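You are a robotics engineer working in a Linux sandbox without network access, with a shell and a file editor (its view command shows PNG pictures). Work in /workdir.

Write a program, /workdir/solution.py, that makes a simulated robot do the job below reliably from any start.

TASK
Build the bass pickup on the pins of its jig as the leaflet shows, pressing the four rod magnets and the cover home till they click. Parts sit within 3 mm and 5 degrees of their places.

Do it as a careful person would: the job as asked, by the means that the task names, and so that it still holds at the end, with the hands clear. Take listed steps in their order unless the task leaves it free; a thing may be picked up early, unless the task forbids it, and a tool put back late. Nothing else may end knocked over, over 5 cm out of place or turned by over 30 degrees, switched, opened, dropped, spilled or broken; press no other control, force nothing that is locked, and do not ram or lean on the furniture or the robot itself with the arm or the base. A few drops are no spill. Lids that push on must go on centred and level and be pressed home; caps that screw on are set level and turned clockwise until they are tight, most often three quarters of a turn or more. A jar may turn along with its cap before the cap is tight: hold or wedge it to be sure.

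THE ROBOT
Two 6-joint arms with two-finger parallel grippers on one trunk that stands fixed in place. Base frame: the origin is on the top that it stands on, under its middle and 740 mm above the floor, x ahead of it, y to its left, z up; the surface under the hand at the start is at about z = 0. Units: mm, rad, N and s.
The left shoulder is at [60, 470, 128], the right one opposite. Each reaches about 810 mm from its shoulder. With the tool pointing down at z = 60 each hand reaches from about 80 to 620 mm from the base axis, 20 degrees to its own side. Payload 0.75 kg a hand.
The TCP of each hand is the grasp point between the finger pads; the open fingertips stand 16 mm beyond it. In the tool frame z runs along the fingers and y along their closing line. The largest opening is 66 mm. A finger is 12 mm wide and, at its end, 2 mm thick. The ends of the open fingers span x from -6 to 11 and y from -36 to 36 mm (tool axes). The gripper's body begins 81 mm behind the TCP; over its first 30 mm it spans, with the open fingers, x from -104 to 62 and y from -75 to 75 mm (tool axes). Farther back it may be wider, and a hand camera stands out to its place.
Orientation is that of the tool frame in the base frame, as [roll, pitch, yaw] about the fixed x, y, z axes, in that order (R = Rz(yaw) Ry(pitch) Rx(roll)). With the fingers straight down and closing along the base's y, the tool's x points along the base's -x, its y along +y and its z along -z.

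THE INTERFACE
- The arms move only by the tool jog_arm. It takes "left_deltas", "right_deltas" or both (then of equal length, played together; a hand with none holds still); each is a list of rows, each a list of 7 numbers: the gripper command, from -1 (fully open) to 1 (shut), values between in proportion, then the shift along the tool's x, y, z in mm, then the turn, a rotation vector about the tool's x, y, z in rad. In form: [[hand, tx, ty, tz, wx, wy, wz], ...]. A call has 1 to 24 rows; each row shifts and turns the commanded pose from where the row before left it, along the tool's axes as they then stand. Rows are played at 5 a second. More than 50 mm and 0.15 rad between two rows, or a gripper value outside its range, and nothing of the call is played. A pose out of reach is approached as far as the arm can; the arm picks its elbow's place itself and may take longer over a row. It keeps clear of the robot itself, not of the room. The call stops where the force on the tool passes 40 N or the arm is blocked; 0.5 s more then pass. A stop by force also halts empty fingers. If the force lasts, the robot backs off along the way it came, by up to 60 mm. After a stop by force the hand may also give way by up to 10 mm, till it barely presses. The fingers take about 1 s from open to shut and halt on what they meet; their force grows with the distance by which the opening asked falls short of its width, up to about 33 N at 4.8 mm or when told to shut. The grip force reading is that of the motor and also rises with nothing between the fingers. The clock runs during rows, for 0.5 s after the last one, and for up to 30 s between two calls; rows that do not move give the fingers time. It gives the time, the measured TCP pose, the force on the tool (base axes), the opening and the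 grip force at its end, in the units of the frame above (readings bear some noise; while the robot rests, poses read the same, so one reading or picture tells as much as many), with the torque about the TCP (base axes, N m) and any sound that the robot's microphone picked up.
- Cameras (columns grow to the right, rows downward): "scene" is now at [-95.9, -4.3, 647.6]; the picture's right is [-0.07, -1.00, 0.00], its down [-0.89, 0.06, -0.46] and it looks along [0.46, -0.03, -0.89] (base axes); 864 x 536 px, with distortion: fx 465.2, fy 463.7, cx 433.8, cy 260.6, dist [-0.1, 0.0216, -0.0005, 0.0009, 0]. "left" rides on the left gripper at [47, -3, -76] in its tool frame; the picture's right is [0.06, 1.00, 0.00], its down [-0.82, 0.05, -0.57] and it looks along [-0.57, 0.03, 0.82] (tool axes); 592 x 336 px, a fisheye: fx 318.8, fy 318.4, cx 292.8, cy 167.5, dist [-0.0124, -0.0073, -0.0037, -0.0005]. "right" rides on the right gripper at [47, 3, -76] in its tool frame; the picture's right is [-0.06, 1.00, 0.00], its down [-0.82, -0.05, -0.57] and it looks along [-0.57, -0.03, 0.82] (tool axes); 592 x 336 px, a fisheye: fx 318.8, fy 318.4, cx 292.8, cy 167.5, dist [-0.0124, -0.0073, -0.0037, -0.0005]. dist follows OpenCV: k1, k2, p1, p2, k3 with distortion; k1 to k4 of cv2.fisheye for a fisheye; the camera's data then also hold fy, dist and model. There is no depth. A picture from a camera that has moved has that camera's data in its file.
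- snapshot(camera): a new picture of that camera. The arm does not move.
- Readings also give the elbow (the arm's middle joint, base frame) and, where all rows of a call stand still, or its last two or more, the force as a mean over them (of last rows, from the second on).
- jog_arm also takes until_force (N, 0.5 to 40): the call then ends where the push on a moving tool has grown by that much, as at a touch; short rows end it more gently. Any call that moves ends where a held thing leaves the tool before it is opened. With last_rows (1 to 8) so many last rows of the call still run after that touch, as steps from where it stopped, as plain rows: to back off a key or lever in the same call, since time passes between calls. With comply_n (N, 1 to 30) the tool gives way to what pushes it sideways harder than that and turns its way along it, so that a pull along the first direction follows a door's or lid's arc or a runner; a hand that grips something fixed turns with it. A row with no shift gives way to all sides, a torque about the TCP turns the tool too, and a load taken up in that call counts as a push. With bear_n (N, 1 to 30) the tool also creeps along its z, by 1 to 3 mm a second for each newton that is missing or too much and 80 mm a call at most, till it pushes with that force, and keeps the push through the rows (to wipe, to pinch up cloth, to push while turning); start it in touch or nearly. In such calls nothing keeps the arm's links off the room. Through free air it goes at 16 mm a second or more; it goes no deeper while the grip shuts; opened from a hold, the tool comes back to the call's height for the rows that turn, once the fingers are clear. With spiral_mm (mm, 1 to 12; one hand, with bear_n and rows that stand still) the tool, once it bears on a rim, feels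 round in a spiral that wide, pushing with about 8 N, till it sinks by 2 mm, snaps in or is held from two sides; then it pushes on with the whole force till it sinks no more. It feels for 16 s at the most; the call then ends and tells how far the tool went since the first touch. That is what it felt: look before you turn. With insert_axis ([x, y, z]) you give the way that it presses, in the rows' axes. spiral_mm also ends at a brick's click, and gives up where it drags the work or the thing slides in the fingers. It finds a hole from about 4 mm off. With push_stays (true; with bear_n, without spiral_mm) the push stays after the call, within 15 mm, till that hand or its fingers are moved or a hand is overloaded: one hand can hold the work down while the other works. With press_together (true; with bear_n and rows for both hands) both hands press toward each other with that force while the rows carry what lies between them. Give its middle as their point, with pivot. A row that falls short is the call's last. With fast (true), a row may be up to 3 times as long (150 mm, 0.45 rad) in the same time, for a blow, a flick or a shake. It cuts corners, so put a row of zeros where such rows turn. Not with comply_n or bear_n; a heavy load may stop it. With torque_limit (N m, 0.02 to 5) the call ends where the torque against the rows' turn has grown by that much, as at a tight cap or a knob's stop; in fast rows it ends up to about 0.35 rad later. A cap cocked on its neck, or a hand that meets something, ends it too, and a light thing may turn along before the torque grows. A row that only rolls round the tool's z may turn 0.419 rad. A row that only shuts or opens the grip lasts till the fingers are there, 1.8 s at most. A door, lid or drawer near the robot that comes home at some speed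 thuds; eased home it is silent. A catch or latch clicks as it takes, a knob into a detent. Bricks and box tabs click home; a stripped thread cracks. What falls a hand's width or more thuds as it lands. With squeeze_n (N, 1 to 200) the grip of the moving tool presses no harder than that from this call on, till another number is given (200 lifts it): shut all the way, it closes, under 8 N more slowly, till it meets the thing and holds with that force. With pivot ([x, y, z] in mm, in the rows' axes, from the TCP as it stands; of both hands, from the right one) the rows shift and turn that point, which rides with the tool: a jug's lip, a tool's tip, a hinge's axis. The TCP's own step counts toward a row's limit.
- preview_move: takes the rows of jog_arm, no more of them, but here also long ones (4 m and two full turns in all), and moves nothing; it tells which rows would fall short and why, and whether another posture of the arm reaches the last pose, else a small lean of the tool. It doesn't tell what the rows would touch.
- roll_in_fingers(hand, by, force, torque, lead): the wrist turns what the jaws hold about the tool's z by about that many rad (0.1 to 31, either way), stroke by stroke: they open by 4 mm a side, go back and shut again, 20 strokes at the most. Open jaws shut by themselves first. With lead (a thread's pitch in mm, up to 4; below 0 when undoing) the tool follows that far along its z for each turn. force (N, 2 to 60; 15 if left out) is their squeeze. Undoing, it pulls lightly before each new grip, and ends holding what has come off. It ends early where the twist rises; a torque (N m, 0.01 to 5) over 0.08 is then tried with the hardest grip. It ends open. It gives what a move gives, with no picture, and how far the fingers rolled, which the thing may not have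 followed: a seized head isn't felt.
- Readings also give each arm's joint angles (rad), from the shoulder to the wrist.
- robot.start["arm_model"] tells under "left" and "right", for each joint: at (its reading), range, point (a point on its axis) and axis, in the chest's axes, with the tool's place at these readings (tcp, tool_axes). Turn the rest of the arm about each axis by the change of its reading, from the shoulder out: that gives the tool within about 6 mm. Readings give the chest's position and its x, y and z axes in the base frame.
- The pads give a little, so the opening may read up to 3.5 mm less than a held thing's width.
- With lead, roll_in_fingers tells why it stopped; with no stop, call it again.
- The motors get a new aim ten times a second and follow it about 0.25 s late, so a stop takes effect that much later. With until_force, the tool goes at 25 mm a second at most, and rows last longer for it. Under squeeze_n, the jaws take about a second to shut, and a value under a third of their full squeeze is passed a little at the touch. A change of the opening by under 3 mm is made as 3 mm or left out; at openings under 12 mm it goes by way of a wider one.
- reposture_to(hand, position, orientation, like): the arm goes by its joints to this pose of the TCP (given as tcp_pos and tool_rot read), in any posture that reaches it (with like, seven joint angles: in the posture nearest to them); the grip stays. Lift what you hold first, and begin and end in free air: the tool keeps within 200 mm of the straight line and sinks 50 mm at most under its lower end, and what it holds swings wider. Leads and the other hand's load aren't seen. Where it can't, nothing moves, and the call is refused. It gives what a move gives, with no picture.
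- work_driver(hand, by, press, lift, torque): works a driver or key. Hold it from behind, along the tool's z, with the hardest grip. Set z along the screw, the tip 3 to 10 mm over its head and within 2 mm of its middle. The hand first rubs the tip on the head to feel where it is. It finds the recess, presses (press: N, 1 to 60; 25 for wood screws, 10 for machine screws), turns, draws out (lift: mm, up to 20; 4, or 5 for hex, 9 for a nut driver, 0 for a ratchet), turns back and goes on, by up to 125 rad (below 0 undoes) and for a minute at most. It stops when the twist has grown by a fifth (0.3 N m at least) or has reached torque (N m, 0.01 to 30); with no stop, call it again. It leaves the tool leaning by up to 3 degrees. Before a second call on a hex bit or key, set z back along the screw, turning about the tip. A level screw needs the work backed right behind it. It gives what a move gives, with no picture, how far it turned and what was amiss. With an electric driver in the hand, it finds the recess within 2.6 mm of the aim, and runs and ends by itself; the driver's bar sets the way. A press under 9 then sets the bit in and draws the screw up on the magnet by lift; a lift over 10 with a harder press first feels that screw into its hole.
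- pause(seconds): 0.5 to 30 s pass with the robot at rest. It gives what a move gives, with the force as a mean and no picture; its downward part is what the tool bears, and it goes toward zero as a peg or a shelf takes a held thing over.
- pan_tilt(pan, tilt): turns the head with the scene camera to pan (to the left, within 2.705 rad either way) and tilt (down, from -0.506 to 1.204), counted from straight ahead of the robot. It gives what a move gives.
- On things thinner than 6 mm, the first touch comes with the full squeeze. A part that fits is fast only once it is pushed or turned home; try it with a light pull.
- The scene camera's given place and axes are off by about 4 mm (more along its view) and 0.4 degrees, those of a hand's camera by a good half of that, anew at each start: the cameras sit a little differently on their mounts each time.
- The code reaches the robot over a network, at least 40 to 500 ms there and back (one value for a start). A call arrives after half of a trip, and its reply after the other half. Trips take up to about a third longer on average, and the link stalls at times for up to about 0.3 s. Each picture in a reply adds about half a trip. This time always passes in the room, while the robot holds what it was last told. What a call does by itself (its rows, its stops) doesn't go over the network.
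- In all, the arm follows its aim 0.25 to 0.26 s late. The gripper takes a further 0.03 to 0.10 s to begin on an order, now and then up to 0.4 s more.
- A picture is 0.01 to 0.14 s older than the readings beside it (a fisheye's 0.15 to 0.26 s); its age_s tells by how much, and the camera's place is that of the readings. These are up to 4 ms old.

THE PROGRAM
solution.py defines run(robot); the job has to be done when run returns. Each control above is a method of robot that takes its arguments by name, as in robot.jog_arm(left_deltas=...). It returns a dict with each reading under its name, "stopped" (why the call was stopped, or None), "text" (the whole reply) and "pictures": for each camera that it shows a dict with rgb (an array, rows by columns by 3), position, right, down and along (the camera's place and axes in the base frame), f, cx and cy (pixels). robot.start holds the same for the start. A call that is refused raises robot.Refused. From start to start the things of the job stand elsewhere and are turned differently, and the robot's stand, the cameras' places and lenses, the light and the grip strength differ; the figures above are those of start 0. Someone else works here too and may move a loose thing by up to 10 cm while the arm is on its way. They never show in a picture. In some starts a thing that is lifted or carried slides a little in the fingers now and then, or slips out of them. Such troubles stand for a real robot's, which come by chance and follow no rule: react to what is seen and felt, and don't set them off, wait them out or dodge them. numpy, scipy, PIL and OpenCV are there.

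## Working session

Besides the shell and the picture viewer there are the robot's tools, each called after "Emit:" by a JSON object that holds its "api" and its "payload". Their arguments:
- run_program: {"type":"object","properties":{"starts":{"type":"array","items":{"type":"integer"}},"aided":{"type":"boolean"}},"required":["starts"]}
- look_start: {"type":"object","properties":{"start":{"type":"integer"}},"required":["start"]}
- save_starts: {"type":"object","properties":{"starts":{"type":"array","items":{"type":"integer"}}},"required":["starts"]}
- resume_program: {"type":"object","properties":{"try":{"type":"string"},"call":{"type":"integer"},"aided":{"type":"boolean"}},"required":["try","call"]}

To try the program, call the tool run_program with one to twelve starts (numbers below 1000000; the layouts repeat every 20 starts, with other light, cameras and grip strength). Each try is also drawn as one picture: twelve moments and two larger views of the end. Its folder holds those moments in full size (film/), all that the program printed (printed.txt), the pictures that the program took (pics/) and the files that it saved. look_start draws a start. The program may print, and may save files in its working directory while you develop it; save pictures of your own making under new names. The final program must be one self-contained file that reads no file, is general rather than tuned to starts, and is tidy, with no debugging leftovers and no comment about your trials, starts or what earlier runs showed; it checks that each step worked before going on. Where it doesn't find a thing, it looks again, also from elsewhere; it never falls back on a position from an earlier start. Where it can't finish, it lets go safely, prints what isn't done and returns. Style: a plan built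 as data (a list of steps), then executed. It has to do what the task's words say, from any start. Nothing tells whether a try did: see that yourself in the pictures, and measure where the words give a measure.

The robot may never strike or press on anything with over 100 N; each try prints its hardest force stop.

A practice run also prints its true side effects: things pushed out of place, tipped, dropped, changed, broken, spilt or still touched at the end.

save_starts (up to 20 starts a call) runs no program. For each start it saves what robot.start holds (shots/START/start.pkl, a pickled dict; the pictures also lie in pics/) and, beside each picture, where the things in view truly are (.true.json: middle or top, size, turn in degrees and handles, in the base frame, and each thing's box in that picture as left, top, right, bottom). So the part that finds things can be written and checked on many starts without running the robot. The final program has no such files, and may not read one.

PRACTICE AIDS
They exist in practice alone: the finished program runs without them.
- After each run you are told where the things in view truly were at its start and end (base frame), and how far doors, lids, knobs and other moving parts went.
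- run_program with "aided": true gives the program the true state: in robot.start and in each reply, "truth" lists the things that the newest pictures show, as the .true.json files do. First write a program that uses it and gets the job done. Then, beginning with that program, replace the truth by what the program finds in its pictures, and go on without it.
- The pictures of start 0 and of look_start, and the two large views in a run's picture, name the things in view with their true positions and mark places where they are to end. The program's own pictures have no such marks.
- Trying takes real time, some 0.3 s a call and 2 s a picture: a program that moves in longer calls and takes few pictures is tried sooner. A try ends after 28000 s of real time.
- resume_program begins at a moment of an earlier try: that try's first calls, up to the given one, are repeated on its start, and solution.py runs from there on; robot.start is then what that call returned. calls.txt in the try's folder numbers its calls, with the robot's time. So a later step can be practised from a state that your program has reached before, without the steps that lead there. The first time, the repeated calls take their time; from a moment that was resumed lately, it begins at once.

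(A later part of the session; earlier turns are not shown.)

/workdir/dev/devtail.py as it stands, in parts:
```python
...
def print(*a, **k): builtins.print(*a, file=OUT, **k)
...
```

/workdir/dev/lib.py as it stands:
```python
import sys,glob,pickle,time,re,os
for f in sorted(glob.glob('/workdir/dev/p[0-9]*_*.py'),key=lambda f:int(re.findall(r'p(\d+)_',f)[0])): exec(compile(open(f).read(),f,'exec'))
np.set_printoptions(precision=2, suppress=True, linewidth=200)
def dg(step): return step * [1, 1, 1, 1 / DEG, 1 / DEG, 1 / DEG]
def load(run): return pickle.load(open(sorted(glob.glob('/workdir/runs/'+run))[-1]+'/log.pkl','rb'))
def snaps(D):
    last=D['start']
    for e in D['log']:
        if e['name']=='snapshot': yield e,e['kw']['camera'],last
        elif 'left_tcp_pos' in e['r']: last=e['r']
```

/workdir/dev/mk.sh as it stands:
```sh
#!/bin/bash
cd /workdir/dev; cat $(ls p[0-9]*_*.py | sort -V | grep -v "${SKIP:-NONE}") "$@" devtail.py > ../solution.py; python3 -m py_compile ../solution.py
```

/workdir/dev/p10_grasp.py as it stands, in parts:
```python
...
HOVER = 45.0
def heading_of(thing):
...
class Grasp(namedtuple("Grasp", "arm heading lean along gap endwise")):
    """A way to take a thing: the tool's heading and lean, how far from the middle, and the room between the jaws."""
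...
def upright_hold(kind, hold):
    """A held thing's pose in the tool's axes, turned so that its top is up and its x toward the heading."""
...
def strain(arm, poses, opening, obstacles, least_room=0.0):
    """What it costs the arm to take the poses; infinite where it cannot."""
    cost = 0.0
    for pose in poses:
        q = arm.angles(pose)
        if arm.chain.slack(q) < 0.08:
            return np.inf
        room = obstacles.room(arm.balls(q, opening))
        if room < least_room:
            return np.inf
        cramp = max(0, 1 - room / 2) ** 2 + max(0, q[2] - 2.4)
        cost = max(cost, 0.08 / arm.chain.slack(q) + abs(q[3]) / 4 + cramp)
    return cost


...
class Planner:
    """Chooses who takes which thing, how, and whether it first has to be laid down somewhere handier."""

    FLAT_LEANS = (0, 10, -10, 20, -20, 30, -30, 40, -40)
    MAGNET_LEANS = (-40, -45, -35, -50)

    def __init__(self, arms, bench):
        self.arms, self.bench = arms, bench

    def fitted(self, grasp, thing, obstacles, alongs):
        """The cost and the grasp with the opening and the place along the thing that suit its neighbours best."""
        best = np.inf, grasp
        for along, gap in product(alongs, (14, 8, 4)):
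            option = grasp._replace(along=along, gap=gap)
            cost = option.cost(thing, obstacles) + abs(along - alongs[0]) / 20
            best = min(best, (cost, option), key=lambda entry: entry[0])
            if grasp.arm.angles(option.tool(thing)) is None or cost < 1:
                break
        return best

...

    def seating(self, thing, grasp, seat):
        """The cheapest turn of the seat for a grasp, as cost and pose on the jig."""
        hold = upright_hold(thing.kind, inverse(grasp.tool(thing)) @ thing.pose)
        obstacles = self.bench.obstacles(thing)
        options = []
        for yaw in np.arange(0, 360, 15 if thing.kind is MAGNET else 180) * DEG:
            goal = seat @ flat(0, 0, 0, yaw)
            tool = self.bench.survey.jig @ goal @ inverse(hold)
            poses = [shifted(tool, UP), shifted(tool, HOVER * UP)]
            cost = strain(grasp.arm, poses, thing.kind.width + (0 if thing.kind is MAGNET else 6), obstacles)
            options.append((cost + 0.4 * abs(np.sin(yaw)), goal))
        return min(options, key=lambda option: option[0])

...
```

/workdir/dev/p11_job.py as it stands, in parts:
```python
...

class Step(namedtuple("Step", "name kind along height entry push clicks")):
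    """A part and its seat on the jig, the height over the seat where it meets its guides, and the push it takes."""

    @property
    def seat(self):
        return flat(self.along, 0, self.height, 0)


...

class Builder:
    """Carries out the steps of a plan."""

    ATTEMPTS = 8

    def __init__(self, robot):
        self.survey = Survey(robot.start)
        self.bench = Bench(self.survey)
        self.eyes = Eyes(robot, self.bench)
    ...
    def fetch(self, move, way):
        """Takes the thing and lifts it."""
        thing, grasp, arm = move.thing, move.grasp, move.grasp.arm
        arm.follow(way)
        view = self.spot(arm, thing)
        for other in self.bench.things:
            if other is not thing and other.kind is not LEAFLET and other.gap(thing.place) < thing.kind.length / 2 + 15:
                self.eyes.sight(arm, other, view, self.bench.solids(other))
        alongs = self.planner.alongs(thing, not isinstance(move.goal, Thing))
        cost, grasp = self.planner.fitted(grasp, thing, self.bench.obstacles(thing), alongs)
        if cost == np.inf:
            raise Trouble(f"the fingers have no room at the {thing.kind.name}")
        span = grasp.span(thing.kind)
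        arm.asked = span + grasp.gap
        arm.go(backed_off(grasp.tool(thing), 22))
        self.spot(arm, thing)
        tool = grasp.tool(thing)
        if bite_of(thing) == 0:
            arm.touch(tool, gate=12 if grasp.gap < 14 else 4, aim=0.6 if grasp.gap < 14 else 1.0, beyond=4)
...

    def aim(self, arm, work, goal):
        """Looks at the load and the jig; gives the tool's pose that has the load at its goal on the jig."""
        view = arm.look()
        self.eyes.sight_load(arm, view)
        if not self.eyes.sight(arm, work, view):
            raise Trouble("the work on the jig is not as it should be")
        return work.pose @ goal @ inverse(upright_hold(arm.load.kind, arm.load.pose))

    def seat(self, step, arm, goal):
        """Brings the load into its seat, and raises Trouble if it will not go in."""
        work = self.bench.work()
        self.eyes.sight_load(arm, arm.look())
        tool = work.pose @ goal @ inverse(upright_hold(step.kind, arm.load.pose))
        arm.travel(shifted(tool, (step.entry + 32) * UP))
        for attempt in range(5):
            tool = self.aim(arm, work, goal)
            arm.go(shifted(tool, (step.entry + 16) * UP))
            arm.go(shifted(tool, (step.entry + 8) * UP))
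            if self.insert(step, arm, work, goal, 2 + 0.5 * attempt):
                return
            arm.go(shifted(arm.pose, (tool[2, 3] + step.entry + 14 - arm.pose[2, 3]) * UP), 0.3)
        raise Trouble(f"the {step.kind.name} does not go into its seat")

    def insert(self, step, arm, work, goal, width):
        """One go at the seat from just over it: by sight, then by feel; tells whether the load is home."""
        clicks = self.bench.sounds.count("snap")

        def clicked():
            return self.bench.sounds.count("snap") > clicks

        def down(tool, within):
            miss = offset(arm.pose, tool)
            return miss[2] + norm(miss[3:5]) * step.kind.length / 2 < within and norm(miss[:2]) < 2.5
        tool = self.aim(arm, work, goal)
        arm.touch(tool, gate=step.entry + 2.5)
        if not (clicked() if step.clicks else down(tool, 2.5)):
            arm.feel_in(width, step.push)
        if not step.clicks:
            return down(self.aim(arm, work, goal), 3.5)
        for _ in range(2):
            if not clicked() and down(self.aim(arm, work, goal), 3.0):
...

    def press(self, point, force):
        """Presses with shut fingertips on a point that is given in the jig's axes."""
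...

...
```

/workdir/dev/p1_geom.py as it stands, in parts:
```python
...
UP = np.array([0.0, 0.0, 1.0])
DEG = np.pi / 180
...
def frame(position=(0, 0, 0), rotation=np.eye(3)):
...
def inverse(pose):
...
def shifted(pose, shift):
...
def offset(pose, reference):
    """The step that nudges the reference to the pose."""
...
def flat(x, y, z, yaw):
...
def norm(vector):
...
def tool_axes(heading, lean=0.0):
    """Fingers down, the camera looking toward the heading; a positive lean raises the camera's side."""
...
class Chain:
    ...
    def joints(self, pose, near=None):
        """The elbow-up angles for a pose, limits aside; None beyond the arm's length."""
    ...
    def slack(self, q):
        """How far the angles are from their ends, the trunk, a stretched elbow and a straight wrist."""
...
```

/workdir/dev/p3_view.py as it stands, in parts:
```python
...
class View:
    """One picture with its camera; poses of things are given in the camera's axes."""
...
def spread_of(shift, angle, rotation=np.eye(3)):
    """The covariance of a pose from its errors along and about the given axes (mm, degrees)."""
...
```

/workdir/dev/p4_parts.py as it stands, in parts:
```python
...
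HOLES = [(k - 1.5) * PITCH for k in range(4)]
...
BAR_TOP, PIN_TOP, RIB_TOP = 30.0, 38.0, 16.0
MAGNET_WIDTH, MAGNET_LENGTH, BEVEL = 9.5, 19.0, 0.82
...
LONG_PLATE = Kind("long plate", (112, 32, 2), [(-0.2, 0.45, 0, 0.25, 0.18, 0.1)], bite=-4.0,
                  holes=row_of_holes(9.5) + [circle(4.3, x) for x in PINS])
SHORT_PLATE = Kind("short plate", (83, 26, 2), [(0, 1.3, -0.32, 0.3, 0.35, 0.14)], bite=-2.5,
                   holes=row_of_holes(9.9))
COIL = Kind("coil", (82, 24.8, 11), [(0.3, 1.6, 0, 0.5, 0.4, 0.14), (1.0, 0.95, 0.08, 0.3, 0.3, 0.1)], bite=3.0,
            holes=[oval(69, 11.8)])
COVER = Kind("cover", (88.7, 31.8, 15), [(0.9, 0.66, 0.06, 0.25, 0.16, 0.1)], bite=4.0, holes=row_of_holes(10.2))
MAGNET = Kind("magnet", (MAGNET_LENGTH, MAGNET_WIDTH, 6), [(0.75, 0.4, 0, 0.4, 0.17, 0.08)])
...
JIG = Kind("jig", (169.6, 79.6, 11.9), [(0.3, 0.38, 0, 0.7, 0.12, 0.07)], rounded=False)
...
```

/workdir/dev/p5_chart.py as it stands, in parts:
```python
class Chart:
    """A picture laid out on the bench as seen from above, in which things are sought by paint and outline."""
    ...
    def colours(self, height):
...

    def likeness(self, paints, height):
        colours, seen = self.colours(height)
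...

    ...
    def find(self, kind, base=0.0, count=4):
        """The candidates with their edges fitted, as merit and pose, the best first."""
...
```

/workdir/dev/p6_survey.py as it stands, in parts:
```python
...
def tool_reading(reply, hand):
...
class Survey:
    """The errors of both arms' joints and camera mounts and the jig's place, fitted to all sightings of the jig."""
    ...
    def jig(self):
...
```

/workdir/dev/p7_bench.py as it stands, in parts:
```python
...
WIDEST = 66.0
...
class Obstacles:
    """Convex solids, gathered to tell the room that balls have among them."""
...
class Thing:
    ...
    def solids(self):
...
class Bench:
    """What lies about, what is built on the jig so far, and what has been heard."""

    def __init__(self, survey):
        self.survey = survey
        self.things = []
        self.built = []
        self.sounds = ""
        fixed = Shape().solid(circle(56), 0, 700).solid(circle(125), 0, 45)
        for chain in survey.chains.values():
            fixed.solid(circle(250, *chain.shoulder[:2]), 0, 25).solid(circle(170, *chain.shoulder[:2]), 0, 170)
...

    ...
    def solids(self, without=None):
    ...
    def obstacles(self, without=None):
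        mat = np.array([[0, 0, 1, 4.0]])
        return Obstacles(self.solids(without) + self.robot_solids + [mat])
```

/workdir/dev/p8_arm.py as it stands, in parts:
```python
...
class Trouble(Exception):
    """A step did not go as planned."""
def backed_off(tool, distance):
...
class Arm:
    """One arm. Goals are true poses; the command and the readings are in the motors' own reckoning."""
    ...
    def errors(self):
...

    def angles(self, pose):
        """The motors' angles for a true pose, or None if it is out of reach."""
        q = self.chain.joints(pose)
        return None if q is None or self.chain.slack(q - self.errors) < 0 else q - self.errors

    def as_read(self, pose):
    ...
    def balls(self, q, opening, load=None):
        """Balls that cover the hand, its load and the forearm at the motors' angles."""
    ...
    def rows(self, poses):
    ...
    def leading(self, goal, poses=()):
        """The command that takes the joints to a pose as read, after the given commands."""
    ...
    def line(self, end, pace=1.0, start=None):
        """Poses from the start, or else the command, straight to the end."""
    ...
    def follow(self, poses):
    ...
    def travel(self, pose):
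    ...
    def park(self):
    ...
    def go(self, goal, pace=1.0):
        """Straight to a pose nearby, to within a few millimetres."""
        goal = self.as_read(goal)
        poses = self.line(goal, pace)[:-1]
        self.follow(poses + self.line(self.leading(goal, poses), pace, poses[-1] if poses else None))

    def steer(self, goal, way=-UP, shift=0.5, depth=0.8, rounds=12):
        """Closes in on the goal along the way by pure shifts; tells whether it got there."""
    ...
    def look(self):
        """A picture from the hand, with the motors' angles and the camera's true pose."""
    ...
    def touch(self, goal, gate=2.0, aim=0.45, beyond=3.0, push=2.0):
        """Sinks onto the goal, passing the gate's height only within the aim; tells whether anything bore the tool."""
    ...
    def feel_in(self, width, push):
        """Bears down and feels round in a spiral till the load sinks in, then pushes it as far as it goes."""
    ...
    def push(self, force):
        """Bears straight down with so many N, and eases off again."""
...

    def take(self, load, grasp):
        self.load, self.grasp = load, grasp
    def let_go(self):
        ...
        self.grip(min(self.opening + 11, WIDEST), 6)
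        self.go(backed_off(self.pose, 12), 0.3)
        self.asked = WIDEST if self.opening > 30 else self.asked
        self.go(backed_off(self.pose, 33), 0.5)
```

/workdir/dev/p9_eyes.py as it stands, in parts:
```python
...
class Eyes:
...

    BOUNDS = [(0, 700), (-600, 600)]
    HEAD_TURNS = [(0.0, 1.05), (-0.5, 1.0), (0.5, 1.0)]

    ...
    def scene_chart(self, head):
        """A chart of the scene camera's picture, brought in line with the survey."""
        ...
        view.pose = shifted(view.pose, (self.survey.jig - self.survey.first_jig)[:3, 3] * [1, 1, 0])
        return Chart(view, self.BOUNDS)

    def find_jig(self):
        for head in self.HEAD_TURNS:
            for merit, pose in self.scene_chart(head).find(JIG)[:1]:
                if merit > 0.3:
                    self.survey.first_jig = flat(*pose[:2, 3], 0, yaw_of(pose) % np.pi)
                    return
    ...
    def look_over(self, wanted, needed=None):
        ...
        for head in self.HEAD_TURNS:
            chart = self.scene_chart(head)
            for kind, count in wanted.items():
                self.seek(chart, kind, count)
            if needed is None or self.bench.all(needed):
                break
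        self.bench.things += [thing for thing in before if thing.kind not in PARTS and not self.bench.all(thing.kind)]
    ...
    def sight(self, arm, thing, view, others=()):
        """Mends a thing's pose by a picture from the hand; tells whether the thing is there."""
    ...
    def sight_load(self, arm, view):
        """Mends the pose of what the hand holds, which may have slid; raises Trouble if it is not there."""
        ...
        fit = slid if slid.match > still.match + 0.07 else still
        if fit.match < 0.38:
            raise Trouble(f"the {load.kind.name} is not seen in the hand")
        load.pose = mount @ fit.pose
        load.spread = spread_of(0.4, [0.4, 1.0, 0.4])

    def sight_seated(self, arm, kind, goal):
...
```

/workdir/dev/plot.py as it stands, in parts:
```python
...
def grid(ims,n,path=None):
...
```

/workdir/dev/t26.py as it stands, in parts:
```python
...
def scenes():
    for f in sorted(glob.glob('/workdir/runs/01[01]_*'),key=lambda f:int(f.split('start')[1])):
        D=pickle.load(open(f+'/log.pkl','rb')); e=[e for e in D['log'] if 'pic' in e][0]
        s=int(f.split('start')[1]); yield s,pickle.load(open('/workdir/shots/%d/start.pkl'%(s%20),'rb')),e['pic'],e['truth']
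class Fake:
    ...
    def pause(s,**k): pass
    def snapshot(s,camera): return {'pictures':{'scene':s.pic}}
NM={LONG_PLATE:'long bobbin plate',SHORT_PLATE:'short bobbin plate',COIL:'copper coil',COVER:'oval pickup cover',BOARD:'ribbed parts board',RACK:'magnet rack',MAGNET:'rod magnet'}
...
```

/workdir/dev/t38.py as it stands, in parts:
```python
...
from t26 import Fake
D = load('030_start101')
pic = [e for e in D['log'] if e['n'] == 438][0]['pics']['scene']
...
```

```bash
cd /workdir/dev; cat e_prev.py | head -50; cat t29.py; python3 t29.py | head -70 | cut -c1-220
```

```text
def run(robot):
    B = Builder(robot)
    for arm in B.arms: arm.park()
    for arm in B.arms:
        ch = arm.chain
        print(arm.hand, ch.limits.round(2).tolist())
        for z, (heading, lean) in [(215, (0, 0)), (215, (90, 0)), (215, (-90, 0)), (215, (170, 0)), (300, (0, 0)), (165, (-90, 40)), (165, (0, 40)), (165, (180, -40)), (165, (90, -40)), (165, (-90, -40))]:
            out = []
            for s in (170, 200, 240, 300, 380, 460, 540):
                poses = []; A = []
                for a in np.linspace(1.1, 1.79, 24):
                    w = ch.shoulder * [1, 1, 0] + [s * np.cos(a), ch.side * s * np.sin(a), z]
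                    R = tool_axes(ch.side * heading * DEG, lean * DEG); p = frame(w + ch.hand * R[:, 2], R)
                    if ch.slack(ch.joints(p)) > 0: poses.append(p); A.append(a)
                if not poses: out.append('  -  '); continue
                try: t = robot.preview_move(**{arm.hand + '_deltas': arm.rows(poses)})['text']
                except robot.Refused: out.append(' ref '); continue
                import re
                m = re.findall(r'row ([\d, ]+) \(', t)
                out.append('%.2f%s' % (A[int(m[0].split(',')[0]) - 1], ' ' if 'body' in t else '?') if m else '>%.2f' % A[-1])
            print(z, heading, lean, ' '.join(out))
        break
from lib import *
S=Survey(load('028*110')['start']);seen=set();n=0
for h,P,r,f,k in pickle.load(open('prev.pkl','rb')):
    t=r['text']
    if 'fall short' not in t: continue
    rows=[int(x) for x in re.findall(r'row ([\d, ]+) \(',t)[0].split(',')];short=re.findall(r'short by ([\d.]+) mm and ([\d.]+)',t)[0]
    p=P[rows[0]-1];q=S.chains[h].joints(p);pose,ax,pts=S.chains[h].links(q)
    key=(h,f,tuple((p[:3,3]/40).round()),round(q[5]))
    if key in seen: continue
    seen.add(key);n+=1
    print(f,h[0],rows[0],len(P),'tcp',p[:3,3].round(),'wrist',pts[4].round(),'r%.0f s%.0f'%(norm(pts[4][:2]),norm(pts[4][:2]-pts[0][:2])),'q',q,short)
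106 l 9 10 tcp [188. -32.  89.] wrist [169. -52. 287.] r177 s534 q [ 1.37  0.68  1.01 -0.11  1.53  1.88] ('5.0', '0.07')
106 l 12 15 tcp [185. -19. 131.] wrist [164. -39. 329.] r169 s520 q [ 1.37  0.61  1.   -0.12  1.62  1.89] ('7.0', '0.087')
106 l 13 18 tcp [179.   9. 192.] wrist [159. -12. 390.] r160 s492 q [ 1.37  0.49  1.   -0.12  1.74  1.89] ('7.0', '0.087')
106 l 15 23 tcp [167.  70. 284.] wrist [149.  50. 482.] r158 s430 q [ 1.36  0.28  1.01 -0.11  1.93  1.88] ('7.0', '0.087')
106 l 19 19 tcp [188.  33.  81.] wrist [133. 132. 246.] r187 s346 q [ 1.36  0.14  2.04 -0.41  0.42  0.64] ('8.0', '0.122')
106 l 21 22 tcp [192.  45. 110.] wrist [131. 142. 273.] r194 s336 q [ 1.36  0.06  2.04 -0.42  0.5   0.64] ('8.0', '0.122')
106 l 12 15 tcp [200. 115. 209.] wrist [126. 202. 373.] r238 s277 q [ 1.33 -0.25  2.03 -0.35  0.84  0.69] ('2.0', '0.052')
106 l 11 12 tcp [182. -14.  89.] wrist [152. -13. 287.] r153 s491 q [ 1.38  0.52  1.3  -0.15  1.3   1.47] ('8.0', '0.105')
106 l 13 16 tcp [180.   0. 128.] wrist [150.   2. 326.] r150 s477 q [ 1.38  0.44  1.3  -0.15  1.38  1.47] ('8.0', '0.105')
106 l 14 19 tcp [176.  28. 184.] wrist [145.  28. 381.] r148 s450 q [ 1.38  0.32  1.3  -0.15  1.5   1.47] ('9.0', '0.105')
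106 l 16 24 tcp [165.  87. 267.] wrist [136.  88. 465.] r162 s390 q [ 1.37  0.12  1.3  -0.14  1.69  1.47] ('10.0', '0.105')
106 r 13 13 tcp [189. -89. 119.] wrist [ 123. -199.  273.] r234 s279 q [ 1.34 -0.11  2.25 -0.54  0.39 -2.35] ('2.0', '0.157')
106 r 13 14 tcp [ 194. -102.  142.] wrist [ 121. -210.  294.] r242 s267 q [ 1.34 -0.19  2.25 -0.54  0.47 -2.23] ('1.0', '0.087')
106 r 13 16 tcp [ 203. -173.  224.] wrist [ 107. -272.  368.] r292 s203 q [ 1.34 -0.5   2.24 -0.53  0.79 -2.1 ] ('1.0', '0.14')
106 l 15 16 tcp [113. 205.  71.] wrist [120. 207. 271.] r240 s269 q [ 1.35 -0.14  2.28  0.04  0.99 -0.59] ('3.0', '0.017')
106 l 18 21 tcp [107. 238. 123.] wrist [114. 241. 323.] r266 s236 q [ 1.34 -0.34  2.28  0.04  1.2  -0.59] ('4.0', '0.017')
106 l 11 13 tcp [103. 258. 145.] wrist [110. 261. 345.] r283 s215 q [ 1.34 -0.44  2.28  0.04  1.3  -0.59] ('13.0', '0.035')
106 l 14 14 tcp [115. 211.  27.] wrist [121. 213. 227.] r245 s264 q [ 1.34 -0.05  2.37  0.05  0.82  2.54] ('33.0', '0.0')
106 l 14 15 tcp [115. 211.  72.] wrist [122. 214. 272.] r246 s264 q [ 1.33 -0.16  2.3   0.04  1.    2.54] ('16.0', '0.0')
106 l 14 17 tcp [109. 244. 122.] wrist [116. 247. 321.] r273 s230 q [ 1.33 -0.36  2.3   0.04  1.2   2.54] ('4.0', '0.017')
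106 l 15 20 tcp [100. 286. 164.] wrist [107. 289. 363.] r308 s187 q [ 1.32 -0.56  2.3   0.04  1.4   2.54] ('4.0', '0.017')
106 l 15 16 tcp [111. 199.  71.] wrist [106. 168. 269.] r199 s305 q [ 1.42 -0.03  2.16 -0.05  1.15 -0.47] ('28.0', '0.122')
106 l 18 21 tcp [108. 233. 129.] wrist [103. 203. 327.] r227 s271 q [ 1.41 -0.23  2.16 -0.05  1.35 -0.47] ('23.0', '0.105')
106 l 11 13 tcp [106. 254. 155.] wrist [100. 224. 353.] r245 s250 q [ 1.41 -0.33  2.16 -0.05  1.45 -0.48] ('49.0', '0.122')
106 l 16 21 tcp [105. 284. 178.] wrist [ 99. 253. 375.] r272 s220 q [ 1.39 -0.45  2.18 -0.05  1.55  2.65] ('18.0', '0.07')
110 l 13 16 tcp [210.  10.  55.] wrist [163. -26. 246.] r165 s507 q [ 1.37  0.61  1.27 -0.27  1.4   2.  ] ('5.0', '0.087')
110 l 15 20 tcp [208.  22.  95.] wrist [162. -15. 286.] r162 s496 q [ 1.36  0.53  1.27 -0.27  1.48  2.  ] ('6.0', '0.087')
110 l 16 23 tcp [204.  45. 153.] wrist [157.   7. 344.] r158 s473 q [ 1.36  0.41  1.27 -0.27  1.6   2.  ] ('6.0', '0.087')
110 l 9 14 tcp [192.  98. 241.] wrist [150.  61. 433.] r162 s419 q [ 1.35  0.21  1.29 -0.25  1.78  1.99] ('6.0', '0.07')
110 l 14 16 tcp [241.  47.  89.] wrist [146.  79. 262.] r166 s401 q [ 1.35  0.26  1.79 -0.59  0.88  0.96] ('3.0', '0.035')
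110 l 15 18 tcp [243.  59. 124.] wrist [144.  91. 294.] r170 s389 q [ 1.35  0.18  1.79 -0.59  0.95  0.96] ('3.0', '0.052')
110 l 15 18 tcp [240.  84. 172.] wrist [131. 120. 336.] r178 s357 q [ 1.37  0.04  1.84 -0.62  1.03  1.06] ('8.0', '0.122')
110 l 16 21 tcp [241. 131. 246.] wrist [129. 159. 408.] r205 s318 q [ 1.35 -0.13  1.79 -0.58  1.24  0.95] ('3.0', '0.052')
110 r 15 19 tcp [253. -13. 127.] wrist [144. -57. 289.] r154 s422 q [ 1.37  0.29  1.66 -0.66  0.93 -1.68] ('8.0', '0.087')
110 r 17 22 tcp [255. -39. 181.] wrist [139. -78. 338.] r159 s400 q [ 1.37  0.17  1.66 -0.66  1.05 -1.69] ('7.0', '0.087')
110 r 10 14 tcp [254. -97. 260.] wrist [ 131. -125.  414.] r181 s352 q [ 1.37 -0.02  1.65 -0.65  1.26 -1.69] ('3.0', '0.07')
110 r 13 14 tcp [230.  -7. 150.] wrist [107. -75. 292.] r131 s397 q [ 1.45  0.21  1.76 -0.86  0.85 -1.66] ('54.0', '0.227')
110 r 16 19 tcp [211. -10.  63.] wrist [145. -68. 242.] r160 s410 q [ 1.36  0.32  1.78 -0.42  0.71  1.41] ('4.0', '0.122')
110 r 18 23 tcp [214. -22.  97.] wrist [143. -79. 274.] r163 s400 q [ 1.36  0.24  1.78 -0.42  0.79  1.41] ('5.0', '0.122')
110 r 18 24 tcp [216. -44. 145.] wrist [140. -99. 321.] r172 s379 q [ 1.36  0.12  1.78 -0.41  0.91  1.42] ('5.0', '0.122')
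110 r 11 15 tcp [219. -93. 224.] wrist [ 125. -142.  393.] r189 s335 q [ 1.38 -0.07  1.77 -0.48  1.12  1.39] ('16.0', '0.227')
110 r 14 15 tcp [ 104. -265.   60.] wrist [ 106. -274.  260.] r293 s202 q [ 1.34 -0.34  2.52  0.03  0.93 -0.37] ('6.0', '0.017')
110 r 19 23 tcp [  90. -331.  128.] wrist [  93. -339.  327.] r352 s135 q [ 1.33 -0.74  2.52  0.03  1.33 -0.38] ('4.0', '0.017')
110 r 14 15 tcp [ 102. -259.   59.] wrist [ 101. -233.  257.] r254 s241 q [ 1.4  -0.2   2.4  -0.03  1.07 -0.28] ('19.0', '0.087')
110 r 17 20 tcp [  98. -289.  104.] wrist [  97. -263.  302.] r280 s210 q [ 1.4  -0.4   2.4  -0.03  1.27 -0.28] ('16.0', '0.087')
110 r 19 24 tcp [  93. -328.  142.] wrist [  91. -301.  340.] r315 s172 q [ 1.39 -0.6   2.4  -0.03  1.47 -0.29] ('15.0', '0.087')
110 r 14 15 tcp [ 102. -265.   60.] wrist [ 104. -273.  259.] r293 s201 q [ 1.35 -0.34  2.52  0.03  0.93 -0.36] ('6.0', '0.017')
110 r 15 17 tcp [  99. -276.   75.] wrist [ 102. -284.  275.] r302 s190 q [ 1.35 -0.42  2.52  0.03  1.01 -0.36] ('4.0', '0.017')
110 r 14 15 tcp [ 100. -259.   58.] wrist [  99. -233.  256.] r253 s240 q [ 1.41 -0.2   2.4  -0.03  1.07 -0.27] ('19.0', '0.087')
110 r 14 15 tcp [  99. -260.   58.] wrist [  98. -233.  256.] r253 s240 q [ 1.41 -0.2   2.41 -0.03  1.07 -0.27] ('19.0', '0.087')
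118 l 14 16 tcp [270.   1. 127.] wrist [163. -14. 296.] r164 s495 q [ 1.36  0.52  1.26 -0.58  1.36  1.37] ('5.0', '0.087')
118 l 16 19 tcp [266.  28. 187.] wrist [157.   9. 354.] r158 s472 q [ 1.36  0.4   1.26 -0.59  1.48  1.38] ('5.0', '0.087')
118 l 17 21 tcp [252.  83. 280.] wrist [137.  62. 442.] r150 s415 q [ 1.38  0.2   1.27 -0.63  1.65  1.49] ('9.0', '0.227')
118 l 17 17 tcp [261. -18.  94.] wrist [142. -22. 255.] r144 s499 q [ 1.41  0.58  1.31 -0.67  1.24  1.62] ('67.0', '0.14')
118 r 4 16 tcp [282.  -5. 117.] wrist [155. -58. 262.] r165 s423 q [ 1.34  0.33  1.69 -0.86  0.83 -0.81] ('5.0', '0.192')
118 r 5 18 tcp [286. -20. 155.] wrist [152. -69. 295.] r167 s411 q [ 1.34  0.25  1.69 -0.86  0.91 -0.8 ] ('4.0', '0.175')
118 r 6 20 tcp [290. -50. 209.] wrist [147. -91. 343.] r173 s388 q [ 1.35  0.13  1.69 -0.86  1.03 -0.8 ] ('3.0', '0.175')
118 r 8 23 tcp [ 288. -111.  291.] wrist [ 136. -135.  418.] r191 s344 q [ 1.35 -0.05  1.66 -0.85  1.26 -0.69] ('5.0', '0.279')
118 r 12 13 tcp [ 160. -252.   53.] wrist [ 109. -159.  222.] r193 s315 q [ 1.42  0.1   2.19 -0.34  1.32  2.69] ('21.0', '0.087')
118 r 13 15 tcp [ 160. -262.   78.] wrist [ 108. -168.  247.] r199 s306 q [ 1.41  0.02  2.19 -0.34  1.4   2.69] ('20.0', '0.087')
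118 r 15 18 tcp [ 158. -279.  115.] wrist [ 106. -184.  282.] r212 s290 q [ 1.41 -0.1   2.19 -0.34  1.52  2.69] ('18.0', '0.105')
118 r 19 24 tcp [ 153. -317.  170.] wrist [ 101. -220.  336.] r242 s253 q [ 1.41 -0.3   2.19 -0.34  1.72  2.69] ('14.0', '0.105')
118 r 14 16 tcp [ 157. -260.   76.] wrist [  99. -152.  234.] r182 s320 q [ 1.45  0.09  2.16 -0.36  1.47  2.73] ('25.0', '0.122')
118 r 22 22 tcp [ 175. -304.    8.] wrist [ 221. -413.  168.] r469 s171 q [ 0.34 -0.1   2.75  0.96  0.81 -2.47] ('33.0', '0.0')
118 r 21 22 tcp [ 185. -324.   46.] wrist [ 238. -447.  194.] r506 s179 q [ 0.13 -0.2   2.7   0.82  1.07 -2.45] ('8.0', '0.052')
118 r 21 21 tcp [ 176. -298.   11.] wrist [ 215. -398.  180.] r452 s171 q [ 0.44 -0.16  2.74  0.9   0.75 -2.31] ('24.0', '0.0')
```

```bash
cd /workdir/dev; cat > e_prev2.py <<'E'
def run(robot):
    B = Builder(robot)
    for arm in B.arms: arm.park()
    import re
    for arm in B.arms:
        ch = arm.chain
        for z, (heading, lean) in [(215, (0, 0)), (215, (-90, 0)), (165, (-90, 40))]:
            for s in (240, 380, 460, 540):
                out = []
                for a in np.arange(1.3, 1.85, 0.05):
                    w = ch.shoulder * [1, 1, 0] + [s * np.cos(a), ch.side * s * np.sin(a), z]
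                    R = tool_axes(ch.side * heading * DEG, lean * DEG); p = frame(w + ch.hand * R[:, 2], R)
                    try: t = robot.preview_move(**{arm.hand + '_deltas': arm.rows([p])})['text']
                    except robot.Refused: out.append('ref'); continue
                    out.append('ok' if 'every row' in t else 'ALT' if 'another' in t and 'no other' not in t else 'x')
                    if s == 380 and heading == 0 and round(a, 2) in (1.4, 1.55): print(t)
                print(z, heading, lean, s, ' '.join(out))
        for y in (27, 40):
          for x in (75, 90, 110):
            p = frame((x, -ch.side * y, 60), tool_axes(0, 0))
            print(x, y, robot.preview_move(**{arm.hand + '_deltas': arm.rows([p])})['text'][:400])
        break
E
./mk.sh e_prev2.py
```

```text
(no output)
```

Emit:
{"api": "run_program", "payload": {"starts": [101], "aided": true}}

```text
start 101: the program ran to its end; ended at 23 s after 142 calls; force stops 0; side effects: none; picture: runs/031_start101/film.png
truly, at the start (base frame, mm): long bobbin plate middle [273.0, 143.0, 17.0], turned -57.0 degrees; copper coil middle [546.0, -268.0, 6.0], turned -32.0 degrees; short bobbin plate middle [340.0, 187.0, 17.0], turned -57.0 degrees; rod magnet middle [357.0, 25.0, 5.0], turned -97.0 degrees; rod magnet middle [283.0, -261.0, 5.0], turned 67.0 degrees; rod magnet middle [206.0, 17.0, 5.0], turned 113.0 degrees; rod magnet middle [399.0, -90.0, 5.0], turned 164.0 degrees; oval pickup cover middle [98.0, -78.0, 8.0], turned 55.0 degrees; ribbed parts board middle [307.0, 165.0, 8.0], turned -57.0 degrees; leaflet middle [539.0, 32.0, 133.0], turned -86.0 degrees; magnet rack middle [200.0, -290.0, 7.0], turned -90.0 degrees
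truly, at the end (base frame, mm): long bobbin plate middle [273.0, 143.0, 17.0], turned -57.0 degrees; copper coil middle [546.0, -268.0, 6.0], turned -32.0 degrees; short bobbin plate middle [340.0, 187.0, 17.0], turned -57.0 degrees; rod magnet middle [357.0, 25.0, 5.0], turned -97.0 degrees; rod magnet middle [283.0, -261.0, 5.0], turned 67.0 degrees; rod magnet middle [206.0, 17.0, 5.0], turned 113.0 degrees; rod magnet middle [399.0, -90.0, 5.0], turned 164.0 degrees; oval pickup cover middle [98.0, -78.0, 8.0], turned 55.0 degrees; magnet rack middle [200.0, -290.0, 7.0], turned -90.0 degrees; ribbed parts board middle [307.0, 165.0, 8.0], turned -57.0 degrees
```

```bash
cat /workdir/runs/031_start101/out.txt | cut -c1-420
```

```text
215 0 0 240 ok x x x x x x x x x x
left hand would fall short: row 1 (row 1: the arm would meet the robot's body; short by 55.0 mm and 0.017 rad; no clear posture reaches the last pose from here; it does with the tool turned by [-0.192, 0.192, 0.0] rad about the base axes)
left hand would fall short: row 1 (row 1: the arm would meet the robot's body; short by 158.0 mm and 0.052 rad; no clear posture reaches the last pose from here; it does with the tool turned by [-0.367, 0.367, 0.0] rad about the base axes)
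215 0 0 380 ok x x x x x x x x x x
215 0 0 460 ok x x x x x x x x x x
215 0 0 540 ok x x x x x x x x x x
215 -90 0 240 ok x x x x x x x x x x
215 -90 0 380 ok x x x x x x x x x x
215 -90 0 460 ok x x x x x x x x x x
215 -90 0 540 ok x x x x x x x x x x
165 -90 40 240 ok x x x x x x x x x x
165 -90 40 380 ok x x x x x x x x x x
165 -90 40 460 ok x x x x x x x x x x
165 -90 40 540 ok x x x x x x x x x x
75 27 left hand would fall short: row 1 (row 1: the arm would meet the robot's body; short by 177.0 mm and 0.07 rad; no clear posture reaches the last pose from here; it does with the tool turned by [0.0, 0.524, 0.0] rad about the base axes)
90 27 left hand would fall short: row 1 (row 1: the arm would meet the robot's body; short by 153.0 mm and 0.052 rad; no clear posture reaches the last pose from here; it does with the tool turned by [-0.367, 0.367, 0.0] rad about the base axes)
110 27 left hand would fall short: row 1 (row 1: the arm would meet the robot's body; short by 120.0 mm and 0.052 rad; no clear posture reaches the last pose from here; it does with the tool turned by [-0.367, 0.367, 0.0] rad about the base axes)
75 40 left hand would fall short: row 1 (row 1: the arm would meet the robot's body; short by 169.0 mm and 0.07 rad; no clear posture reaches the last pose from here; it does with the tool turned by [-0.367, 0.367, 0.0] rad about the base axes)
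90 40 left hand would fall short: row 1 (row 1: the arm would meet the robot's body; short by 146.0 mm and 0.052 rad; no clear posture reaches the last pose from here; it does with the tool turned by [-0.367, 0.367, 0.0] rad about the base axes)
110 40 left hand would fall short: row 1 (row 1: the arm would meet the robot's body; short by 113.0 mm and 0.035 rad; no clear posture reaches the last pose from here; it does with the tool turned by [0.0, 0.262, 0.0] rad about the base axes)
```

```bash
cd /workdir/dev; grep -B8 -A1 'not as it should' ../runs/030_start107/out.txt | cut -c1-150 | sed 's/  */ /g'; tail -12 ../runs/030_start104/out.txt | cut -c1-150 | sed 's/  */ /g'; ls ../runs/030_start104/o | tail -4;  ls ../runs/030_start107/o | grep -A3 -B3 o044
```

```text
#418 SEAT coil left h9 l30 a0 g14 e0 cost 1.4 at [99. 10. -0.]
 s #420 coil m0.93 [-2.7 0.2 -1. -0.4]
 s #422 coil m0.90 [-0.2 0.9 -0.7 -0. ]
 t True 3 [-0.4 0.2 -0.5 -0.4 0.3 -0.2]
 s #426 coil m0.67 [ 0.1 -0.2 0.1 -0. ]
 g 24.0 [-3.3 0. 18.7]
 a #433 [-0.5 0.3 49.2 -0.1 -0. 0.1] m0.79 slid [ 0.1 -0. 0. -0.1] jig m0.94 [-0.1 -0. 0.3]
 s #436 jig m0.38 [0. 0. 0. 0.]
coil round the magnets: the work on the jig is not as it should be
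 t True 8 [-0.8 -0.7 -0.6 0.4 0.4 -0.2] F[ 6.5 -9.7 7. ]
magnet 2 pressed into the long plate: the magnet does not go into its seat
 t True 3 [ 3.6 -2.6 1.4 -1. -0.8 0.4] F[9.9 2.2 9.5]
#528 SEAT magnet right h150 l-40 a-4 g14 e0 cost 0.8 at [ 360. -212. 5.]
 s #530 magnet m0.58 [-1.6 -0.5 0.1 -0.4]
 s #532 magnet m0.60 [-0.1 0.1 -0.1 -0.3]
 t True 10 [-0.4 -0.1 -0.5 -0.2 -0.3 -0.4] F[-0.1 -1.2 6.7]
 s #543 magnet m0.42 [ 0.1 -0. 0.2 -0. ]
 g 8.0 [ 2.7 0. 15. ]
 a #551 [-0. -0.1 31.8 -0.1 1.4 -0.1] m0.51 slid [-0.2 -0. 1.3 1.3] jig m0.74 [0.1 0.7 1. ]
magnet 2 pressed into the long plate: the magnet is not seen in the hand
stopped: gave up after 8 attempts (the magnet is not seen in the hand); not done: magnet 2 pressed into the long plate, magnet 3 pressed into the long
 t True 2 [ 1.8 0. -0.3 -0.1 -0.4 -0.4] F[5.5 1.2 5.3]
o0543_pick.jpg
o0546_seat.jpg
o0551_seat.jpg
o0554_seat.jpg
```

```bash
cd /workdir/dev; C=0,0,800,672 S=0.5 N=3 python3 mm.py 030 107:426,433,436 104:546,551,554
```

```text
(no output)
```

View /workdir/v/a.png

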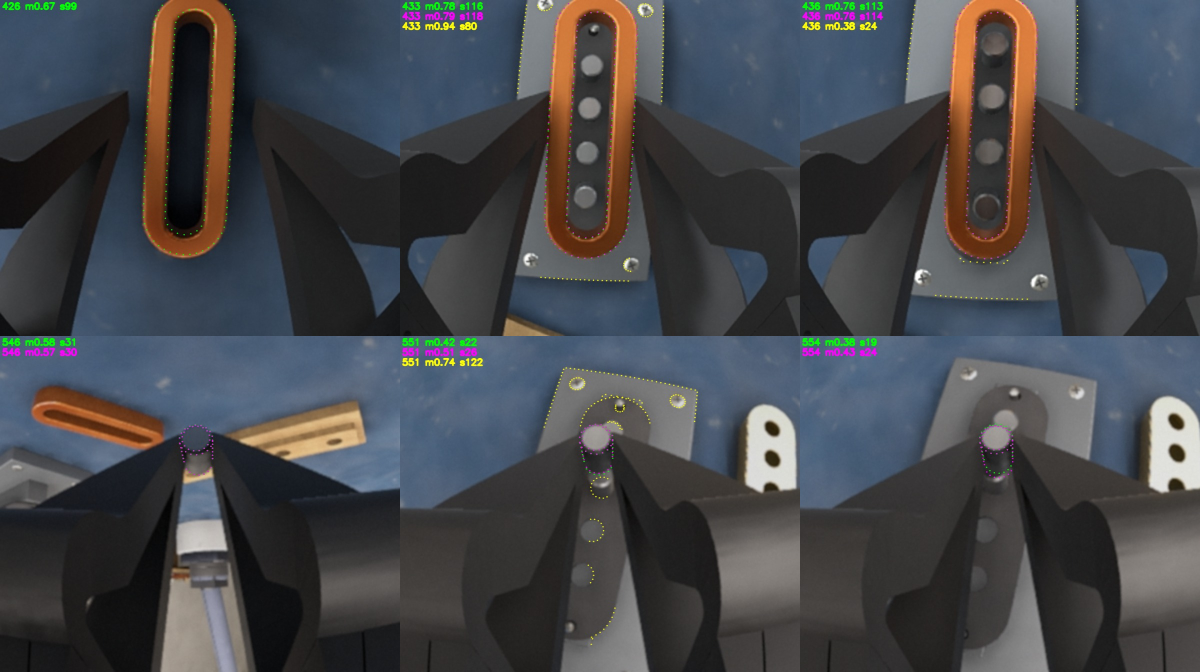

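```bash
cd /workdir/dev; mkdir -p old/v30; cp p*.py old/v30/; cat > t39.py <<'E'
from lib import *
from t26 import Fake
D = load('030_start101')
pic = [e for e in D['log'] if e['n'] == 438][0]['pics']['scene']
R = Fake(D['start'], pic); S = Survey(D['start']); B = Bench(S)
sc = np.r_[np.ones(6) / DEG, 1, 1, 1, np.ones(3) / DEG]
S.errors[12:24] = np.array([-0.3, 0.1, 0., -0.7, 2.2, -1.1, -0.4, 0.9, 1.3, 0, 0, 0]) / sc
arm = Arm(R, 'right', B)
r = [e for e in D['log'] if e['n'] == 328][0]['r']
b = arm.balls(arm.chain.joints(tool_reading(r, 'right')), 66)
print(b[np.argsort(-(b[:, 0] + b[:, 3]))[:8]].round())
for f in sorted(glob.glob('/workdir/runs/030_*')):
    D = pickle.load(open(f + '/log.pkl', 'rb')); v = View([e for e in D['log'] if e['name'] == 'snapshot'][0]['pics']['scene'])
    ch = Chart(v, [(0, 900), (-600, 600)]); c, seen = ch.colours(0.0)
    like = seen & (np.abs(np.log(c / ch.mat) @ ch.TONES - 0)[..., 1] < 0.18)
    share = like.mean(axis=1); jx = ch.find(JIG)[0][1][0, 3]
    print(f[-3:], round(jx), ch.grid[np.nonzero(share > 0.15)[0].max(), 0, 0] - jx, share[::20].round(1))
E
python3 t39.py
```

```text
[[ 665. -272.  151.   10.]
 [ 613. -320.  258.   55.]
 [ 655. -267.  123.   10.]
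 [ 613. -320.  258.   50.]
 [ 652. -293.  153.   10.]
 [ 603. -316.  231.   55.]
 [ 642. -321.  140.   10.]
 [ 642. -289.  125.   10.]]
100 364 411.73612212224793 [0.6 0.6 0.6 0.7 0.8 0.9 1.  1.  0.8 0.7 0.6 0.7 0.9 0.9 0.7 0.6 0.6 0.6 0.5 0.5 0.  0.  0. ]
101 272 415.76465841841036 [0.6 0.5 0.6 0.6 0.8 0.8 0.7 0.7 0.7 0.8 0.9 0.9 0.6 0.5 0.5 0.5 0.5 0.5 0.  0.  0.  0.  0. ]
102 379 415.0874638733187 [0.6 0.5 0.6 0.6 0.7 0.9 0.9 0.9 0.7 0.6 0.6 0.8 0.9 0.9 0.7 0.6 0.6 0.5 0.5 0.5 0.  0.  0. ]
103 267 414.9188796350144 [0.6 0.5 0.6 0.6 0.8 0.7 0.7 0.7 0.9 1.  0.7 0.6 0.6 0.5 0.5 0.5 0.5 0.3 0.  0.  0.  0.  0. ]
104 320 414.31529503311276 [0.6 0.6 0.6 0.6 0.8 1.  0.8 0.7 0.7 0.7 0.8 1.  1.  0.6 0.6 0.6 0.6 0.6 0.6 0.  0.  0.  0. ]
105 225 419.19138154577263 [0.6 0.5 0.6 0.6 0.5 0.7 0.6 0.9 1.  0.8 0.7 0.6 0.6 0.6 0.5 0.5 0.5 0.  0.  0.  0.  0.  0. ]
106 217 410.5839708738261 [0.6 0.5 0.6 0.5 0.6 0.7 0.8 0.9 0.9 1.  0.6 0.6 0.6 0.6 0.6 0.5 0.  0.  0.  0.  0.  0.  0. ]
107 270 405.7193114867665 [0.6 0.5 0.6 0.6 0.8 0.8 0.7 0.7 0.8 0.9 1.  0.6 0.6 0.6 0.6 0.6 0.6 0.  0.  0.  0.  0.  0. ]
```

```bash
cd /workdir/dev; cat > ed.py <<'E'
import sys
def rep(f, *pairs):
    s = open(f).read()
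    for a, b in zip(pairs[::2], pairs[1::2]):
        assert s.count(a) == 1, (f, s.count(a), a)
        s = s.replace(a, b)
    open(f, 'w').write(s)
def between(f, a, b, new):
    s = open(f).read(); assert s.count(a) == 1, (f, s.count(a), a)
    i = s.index(a); j = s.index(b, i + len(a)) if b else len(s)
    open(f, 'w').write(s[:i] + new + s[j:])
E
python3 - <<'E'
from ed import *
rep('p5_chart.py', '''    def likeness(self, paints, height):''', '''    def far_edge(self):
        """The x at which the mat ends."""
        colours, seen = self.colours(0.0)
        mat = seen & (np.abs(np.log(colours / self.mat) @ self.TONES[:, 1]) < 0.18)
        return self.grid[np.nonzero(mat.mean(axis=1) > 0.15)[0].max(initial=0), 0, 0]

    def likeness(self, paints, height):''')
rep('p7_bench.py', '''        self.sounds = ""
''', '''        self.sounds = ""
        self.far_edge = 900.0
''', '''    """What lies about, what is built on the jig so far, and what has been heard."""
''', '''    """What lies about, what is built on the jig so far, and what has been heard."""

    SILL_OVERHANG = 45.0
''', '''        mat = np.array([[0, 0, 1, 4.0]])
        return Obstacles(self.solids(without) + self.robot_solids + [mat])''',
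'''        mat, wall = np.array([[[0, 0, 1, 4.0]], [[-1, 0, 0, self.far_edge - self.SILL_OVERHANG]]])
        return Obstacles(self.solids(without) + self.robot_solids + [mat, wall])''')
rep('p9_eyes.py', '''    BOUNDS = [(0, 700), (-600, 600)]
''', '', 'return Chart(view, self.BOUNDS)', 'return Chart(view, [(0, self.bench.far_edge), (-600, 600)])',
'''            for merit, pose in self.scene_chart(head).find(JIG)[:1]:
                if merit > 0.3:
''', '''            chart = self.scene_chart(head)
            for merit, pose in chart.find(JIG)[:1]:
                if merit > 0.3:
                    self.bench.far_edge = chart.far_edge()
''', '''        if fit.match < 0.38:
            raise Trouble(f"the {load.kind.name} is not seen in the hand")
        load.pose = mount @ fit.pose
        load.spread = spread_of(0.4, [0.4, 1.0, 0.4])
''', '''        if max(still.match, slid.match) < 0.25:
            raise Trouble(f"the {load.kind.name} is not seen in the hand")
        if fit.match > 0.38:
            load.pose, load.spread = mount @ fit.pose, spread_of(0.4, [0.4, 1.0, 0.4])
''')
rep('p8_arm.py', '''    def angles(self, pose):
        """The motors' angles for a true pose, or None if it is out of reach."""
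        q = self.chain.joints(pose)
        return None if q is None or self.chain.slack(q - self.errors) < 0 else q - self.errors
''', '''    def angles(self, pose):
        """The motors' angles for a true pose, or None if it is out of reach."""
        q = self.chain.joints(pose)
        return None if q is None or self.chain.slack(q - self.errors) < -0.12 else q - self.errors
''', '''        goal = self.as_read(goal)
        poses = self.line(goal, pace)[:-1]
        self.follow(poses + self.line(self.leading(goal, poses), pace, poses[-1] if poses else None))
''', '''        poses = []
        for pose in self.line(self.as_read(goal), pace, self.read):
            poses += self.line(self.leading(pose, poses), 1.2, poses[-1] if poses else None)
        self.follow(poses)
''', '''    def take(self, load, grasp):''', '''    def rise(self, height):
        """Straight up by short steps, so as to draw the load out of its guides."""
        start = self.pose
        for level in np.arange(3, height + 3, 3):
            self.steer(shifted(start, level * UP), UP, 0.8, 1.0, 3)

    def take(self, load, grasp):''', '''        self.go(backed_off(self.pose, 12), 0.3)
        self.asked = WIDEST if self.opening > 30 else self.asked
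        self.go(backed_off(self.pose, 33), 0.5)
''', '''        self.back_off(12, 0.3)
        self.asked = WIDEST if self.opening > 30 else self.asked
        self.back_off(33, 0.5)

    def back_off(self, distance, pace):
        ways = backed_off(self.pose, distance), shifted(self.pose, distance * UP)
        self.go(max(ways, key=lambda pose: min(self.chain.slack(self.angles(pose)), 0)), pace)
''')
rep('p10_grasp.py', 'if arm.chain.slack(q) < 0.08:', 'if arm.chain.slack(q) < 0.04:',
'0.08 / arm.chain.slack(q)', '0.08 / (arm.chain.slack(q) + 0.02)',
'30, -30, 40, -40)', '30, -30, 40, -40, 50, -50)')
between('p10_grasp.py', '    def fitted(self', '    def seating(self', '''    def fitted(self, grasp, thing, obstacles, to_seat):
        """The cost and the grasp with the opening and the place along the thing that suit its neighbours best."""
        best = np.inf, grasp
        for shift, gap in product((0,) if to_seat and thing.kind is MAGNET else (0, -4, 4), (14, 8, 4)):
            option = grasp._replace(along=grasp.along + shift, gap=gap)
            if abs(option.along) <= max(4, (thing.kind.length - thing.kind.width) / 2):
                cost = option.cost(thing, obstacles) + abs(shift) / 20
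                best = min(best, (cost, option), key=lambda entry: entry[0])
                if grasp.arm.angles(option.tool(thing)) is None or cost < 1:
                    break
        return best

    def grasps(self, thing, to_seat):
        """The grasps that suit a thing where it lies, each with its cost."""
        if thing.kind is not MAGNET:
            quarters, leans, alongs = (0, 2), self.FLAT_LEANS, (0,) if to_seat else (0, -20, 20)
        elif to_seat:
            quarters, leans, alongs = (0, 2), self.MAGNET_LEANS, (-4,)
        else:
            quarters, leans, alongs = range(4), self.FLAT_LEANS, (0,)
        obstacles = self.bench.obstacles(thing)
        for arm, quarter, lean, along in product(self.arms, quarters, leans, alongs):
            grasp = Grasp(arm, heading_of(thing) + quarter * np.pi / 2, lean * DEG, along, 14, quarter % 2)
            cost, grasp = self.fitted(grasp, thing, obstacles, to_seat)
            if cost < np.inf:
                yield cost + abs(lean - leans[0]) * DEG + abs(along - alongs[0]) / 20 + 0.5 * grasp.endwise, grasp

''')
rep('p10_grasp.py', 'poses = [shifted(tool, UP), shifted(tool, HOVER * UP)]\n            cost = strain(grasp.arm', 'poses = [shifted(tool, UP), shifted(tool, HOVER * UP), backed_off(tool, HOVER)]\n            cost = strain(grasp.arm')
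rep('p11_job.py', '''        alongs = self.planner.alongs(thing, not isinstance(move.goal, Thing))
        cost, grasp = self.planner.fitted(grasp, thing, self.bench.obstacles(thing), alongs)
''', '''        cost, grasp = self.planner.fitted(grasp, thing, self.bench.obstacles(thing), not isinstance(move.goal, Thing))
''')
between('p11_job.py', 'class Step(', 'class Builder:', '''class Step(namedtuple("Step", "name kind along height entry caught push clicks")):
    """A part, its seat on the jig, the heights over that where its guides meet and hold it, and the push it takes."""

    @property
    def seat(self):
        return flat(self.along, 0, self.height, 0)


PLAN = [
    Step("long plate onto the pins", LONG_PLATE, 0.0, BAR_TOP, 8.0, 5.0, 6, False),
    *[Step(f"magnet {number} pressed into the long plate", MAGNET, hole, BAR_TOP + MAGNET_LENGTH / 2, 2.0, -3.0, 9, True)
      for number, hole in enumerate(reversed(HOLES), 1)],
    Step("coil round the magnets", COIL, 0.0, BAR_TOP + 2, 17.0, 13.0, 5, False),
    Step("short plate onto the magnets", SHORT_PLATE, 0.0, BAR_TOP + 13, 6.0, 4.3, 6, False),
    Step("cover pressed on", COVER, 0.0, BAR_TOP + 2, 13.0, 8.0, 28, True),
]


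''')
between('p11_job.py', '    def aim(self', '    def press(self', '''    def aim(self, arm, work, goal):
        """Looks at the load and the jig; gives the tool's pose that has the load at its goal on the jig."""
        view = arm.look()
        self.eyes.sight_load(arm, view)
        self.eyes.sight(arm, work, view)
        return work.pose @ goal @ inverse(upright_hold(arm.load.kind, arm.load.pose))

    def seat(self, step, arm, goal):
        """Brings the load into its seat, and raises Trouble if it will not go in."""
        work = self.bench.work()
        self.eyes.sight_load(arm, arm.look())
        tool = work.pose @ goal @ inverse(upright_hold(step.kind, arm.load.pose))
        arm.travel(shifted(tool, (step.entry + 32) * UP))
        for attempt in range(4):
            tool = self.aim(arm, work, goal)
            arm.go(shifted(tool, (step.entry + 16) * UP))
            arm.go(shifted(tool, (step.entry + 8) * UP))
            if self.insert(step, arm, work, goal, 2 + 0.5 * attempt):
                return
            arm.rise(tool[2, 3] + step.entry + 4 - arm.pose[2, 3])
        raise Trouble(f"the {step.kind.name} does not go into its seat")

    def insert(self, step, arm, work, goal, width):
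        """One go at the seat from just over it: by sight, then by feel; tells whether the load is home."""
        tool = self.aim(arm, work, goal)
        arm.touch(tool, gate=step.entry + 2.5)
        for effort in range(4):
            if step.clicks and self.has_clicked():
                return True
            miss = offset(arm.pose, self.aim(arm, work, goal))
            highest = miss[2] + norm(miss[3:5]) * step.kind.length / 2
            if not step.clicks and highest < (3.5 if effort else 2.5) and norm(miss[:2]) < 2.5:
                return True
            if effort == 3 or norm(miss[:2]) > 3 or miss[2] > step.entry + 4:
                return False
            if miss[2] > step.caught and (effort == 0 or not self.felt):
                arm.feel_in(width, step.push)
            else:
                arm.push(min(step.push + 3 * effort, 30))
        return False

''')
E
```

```text
(no output)
```

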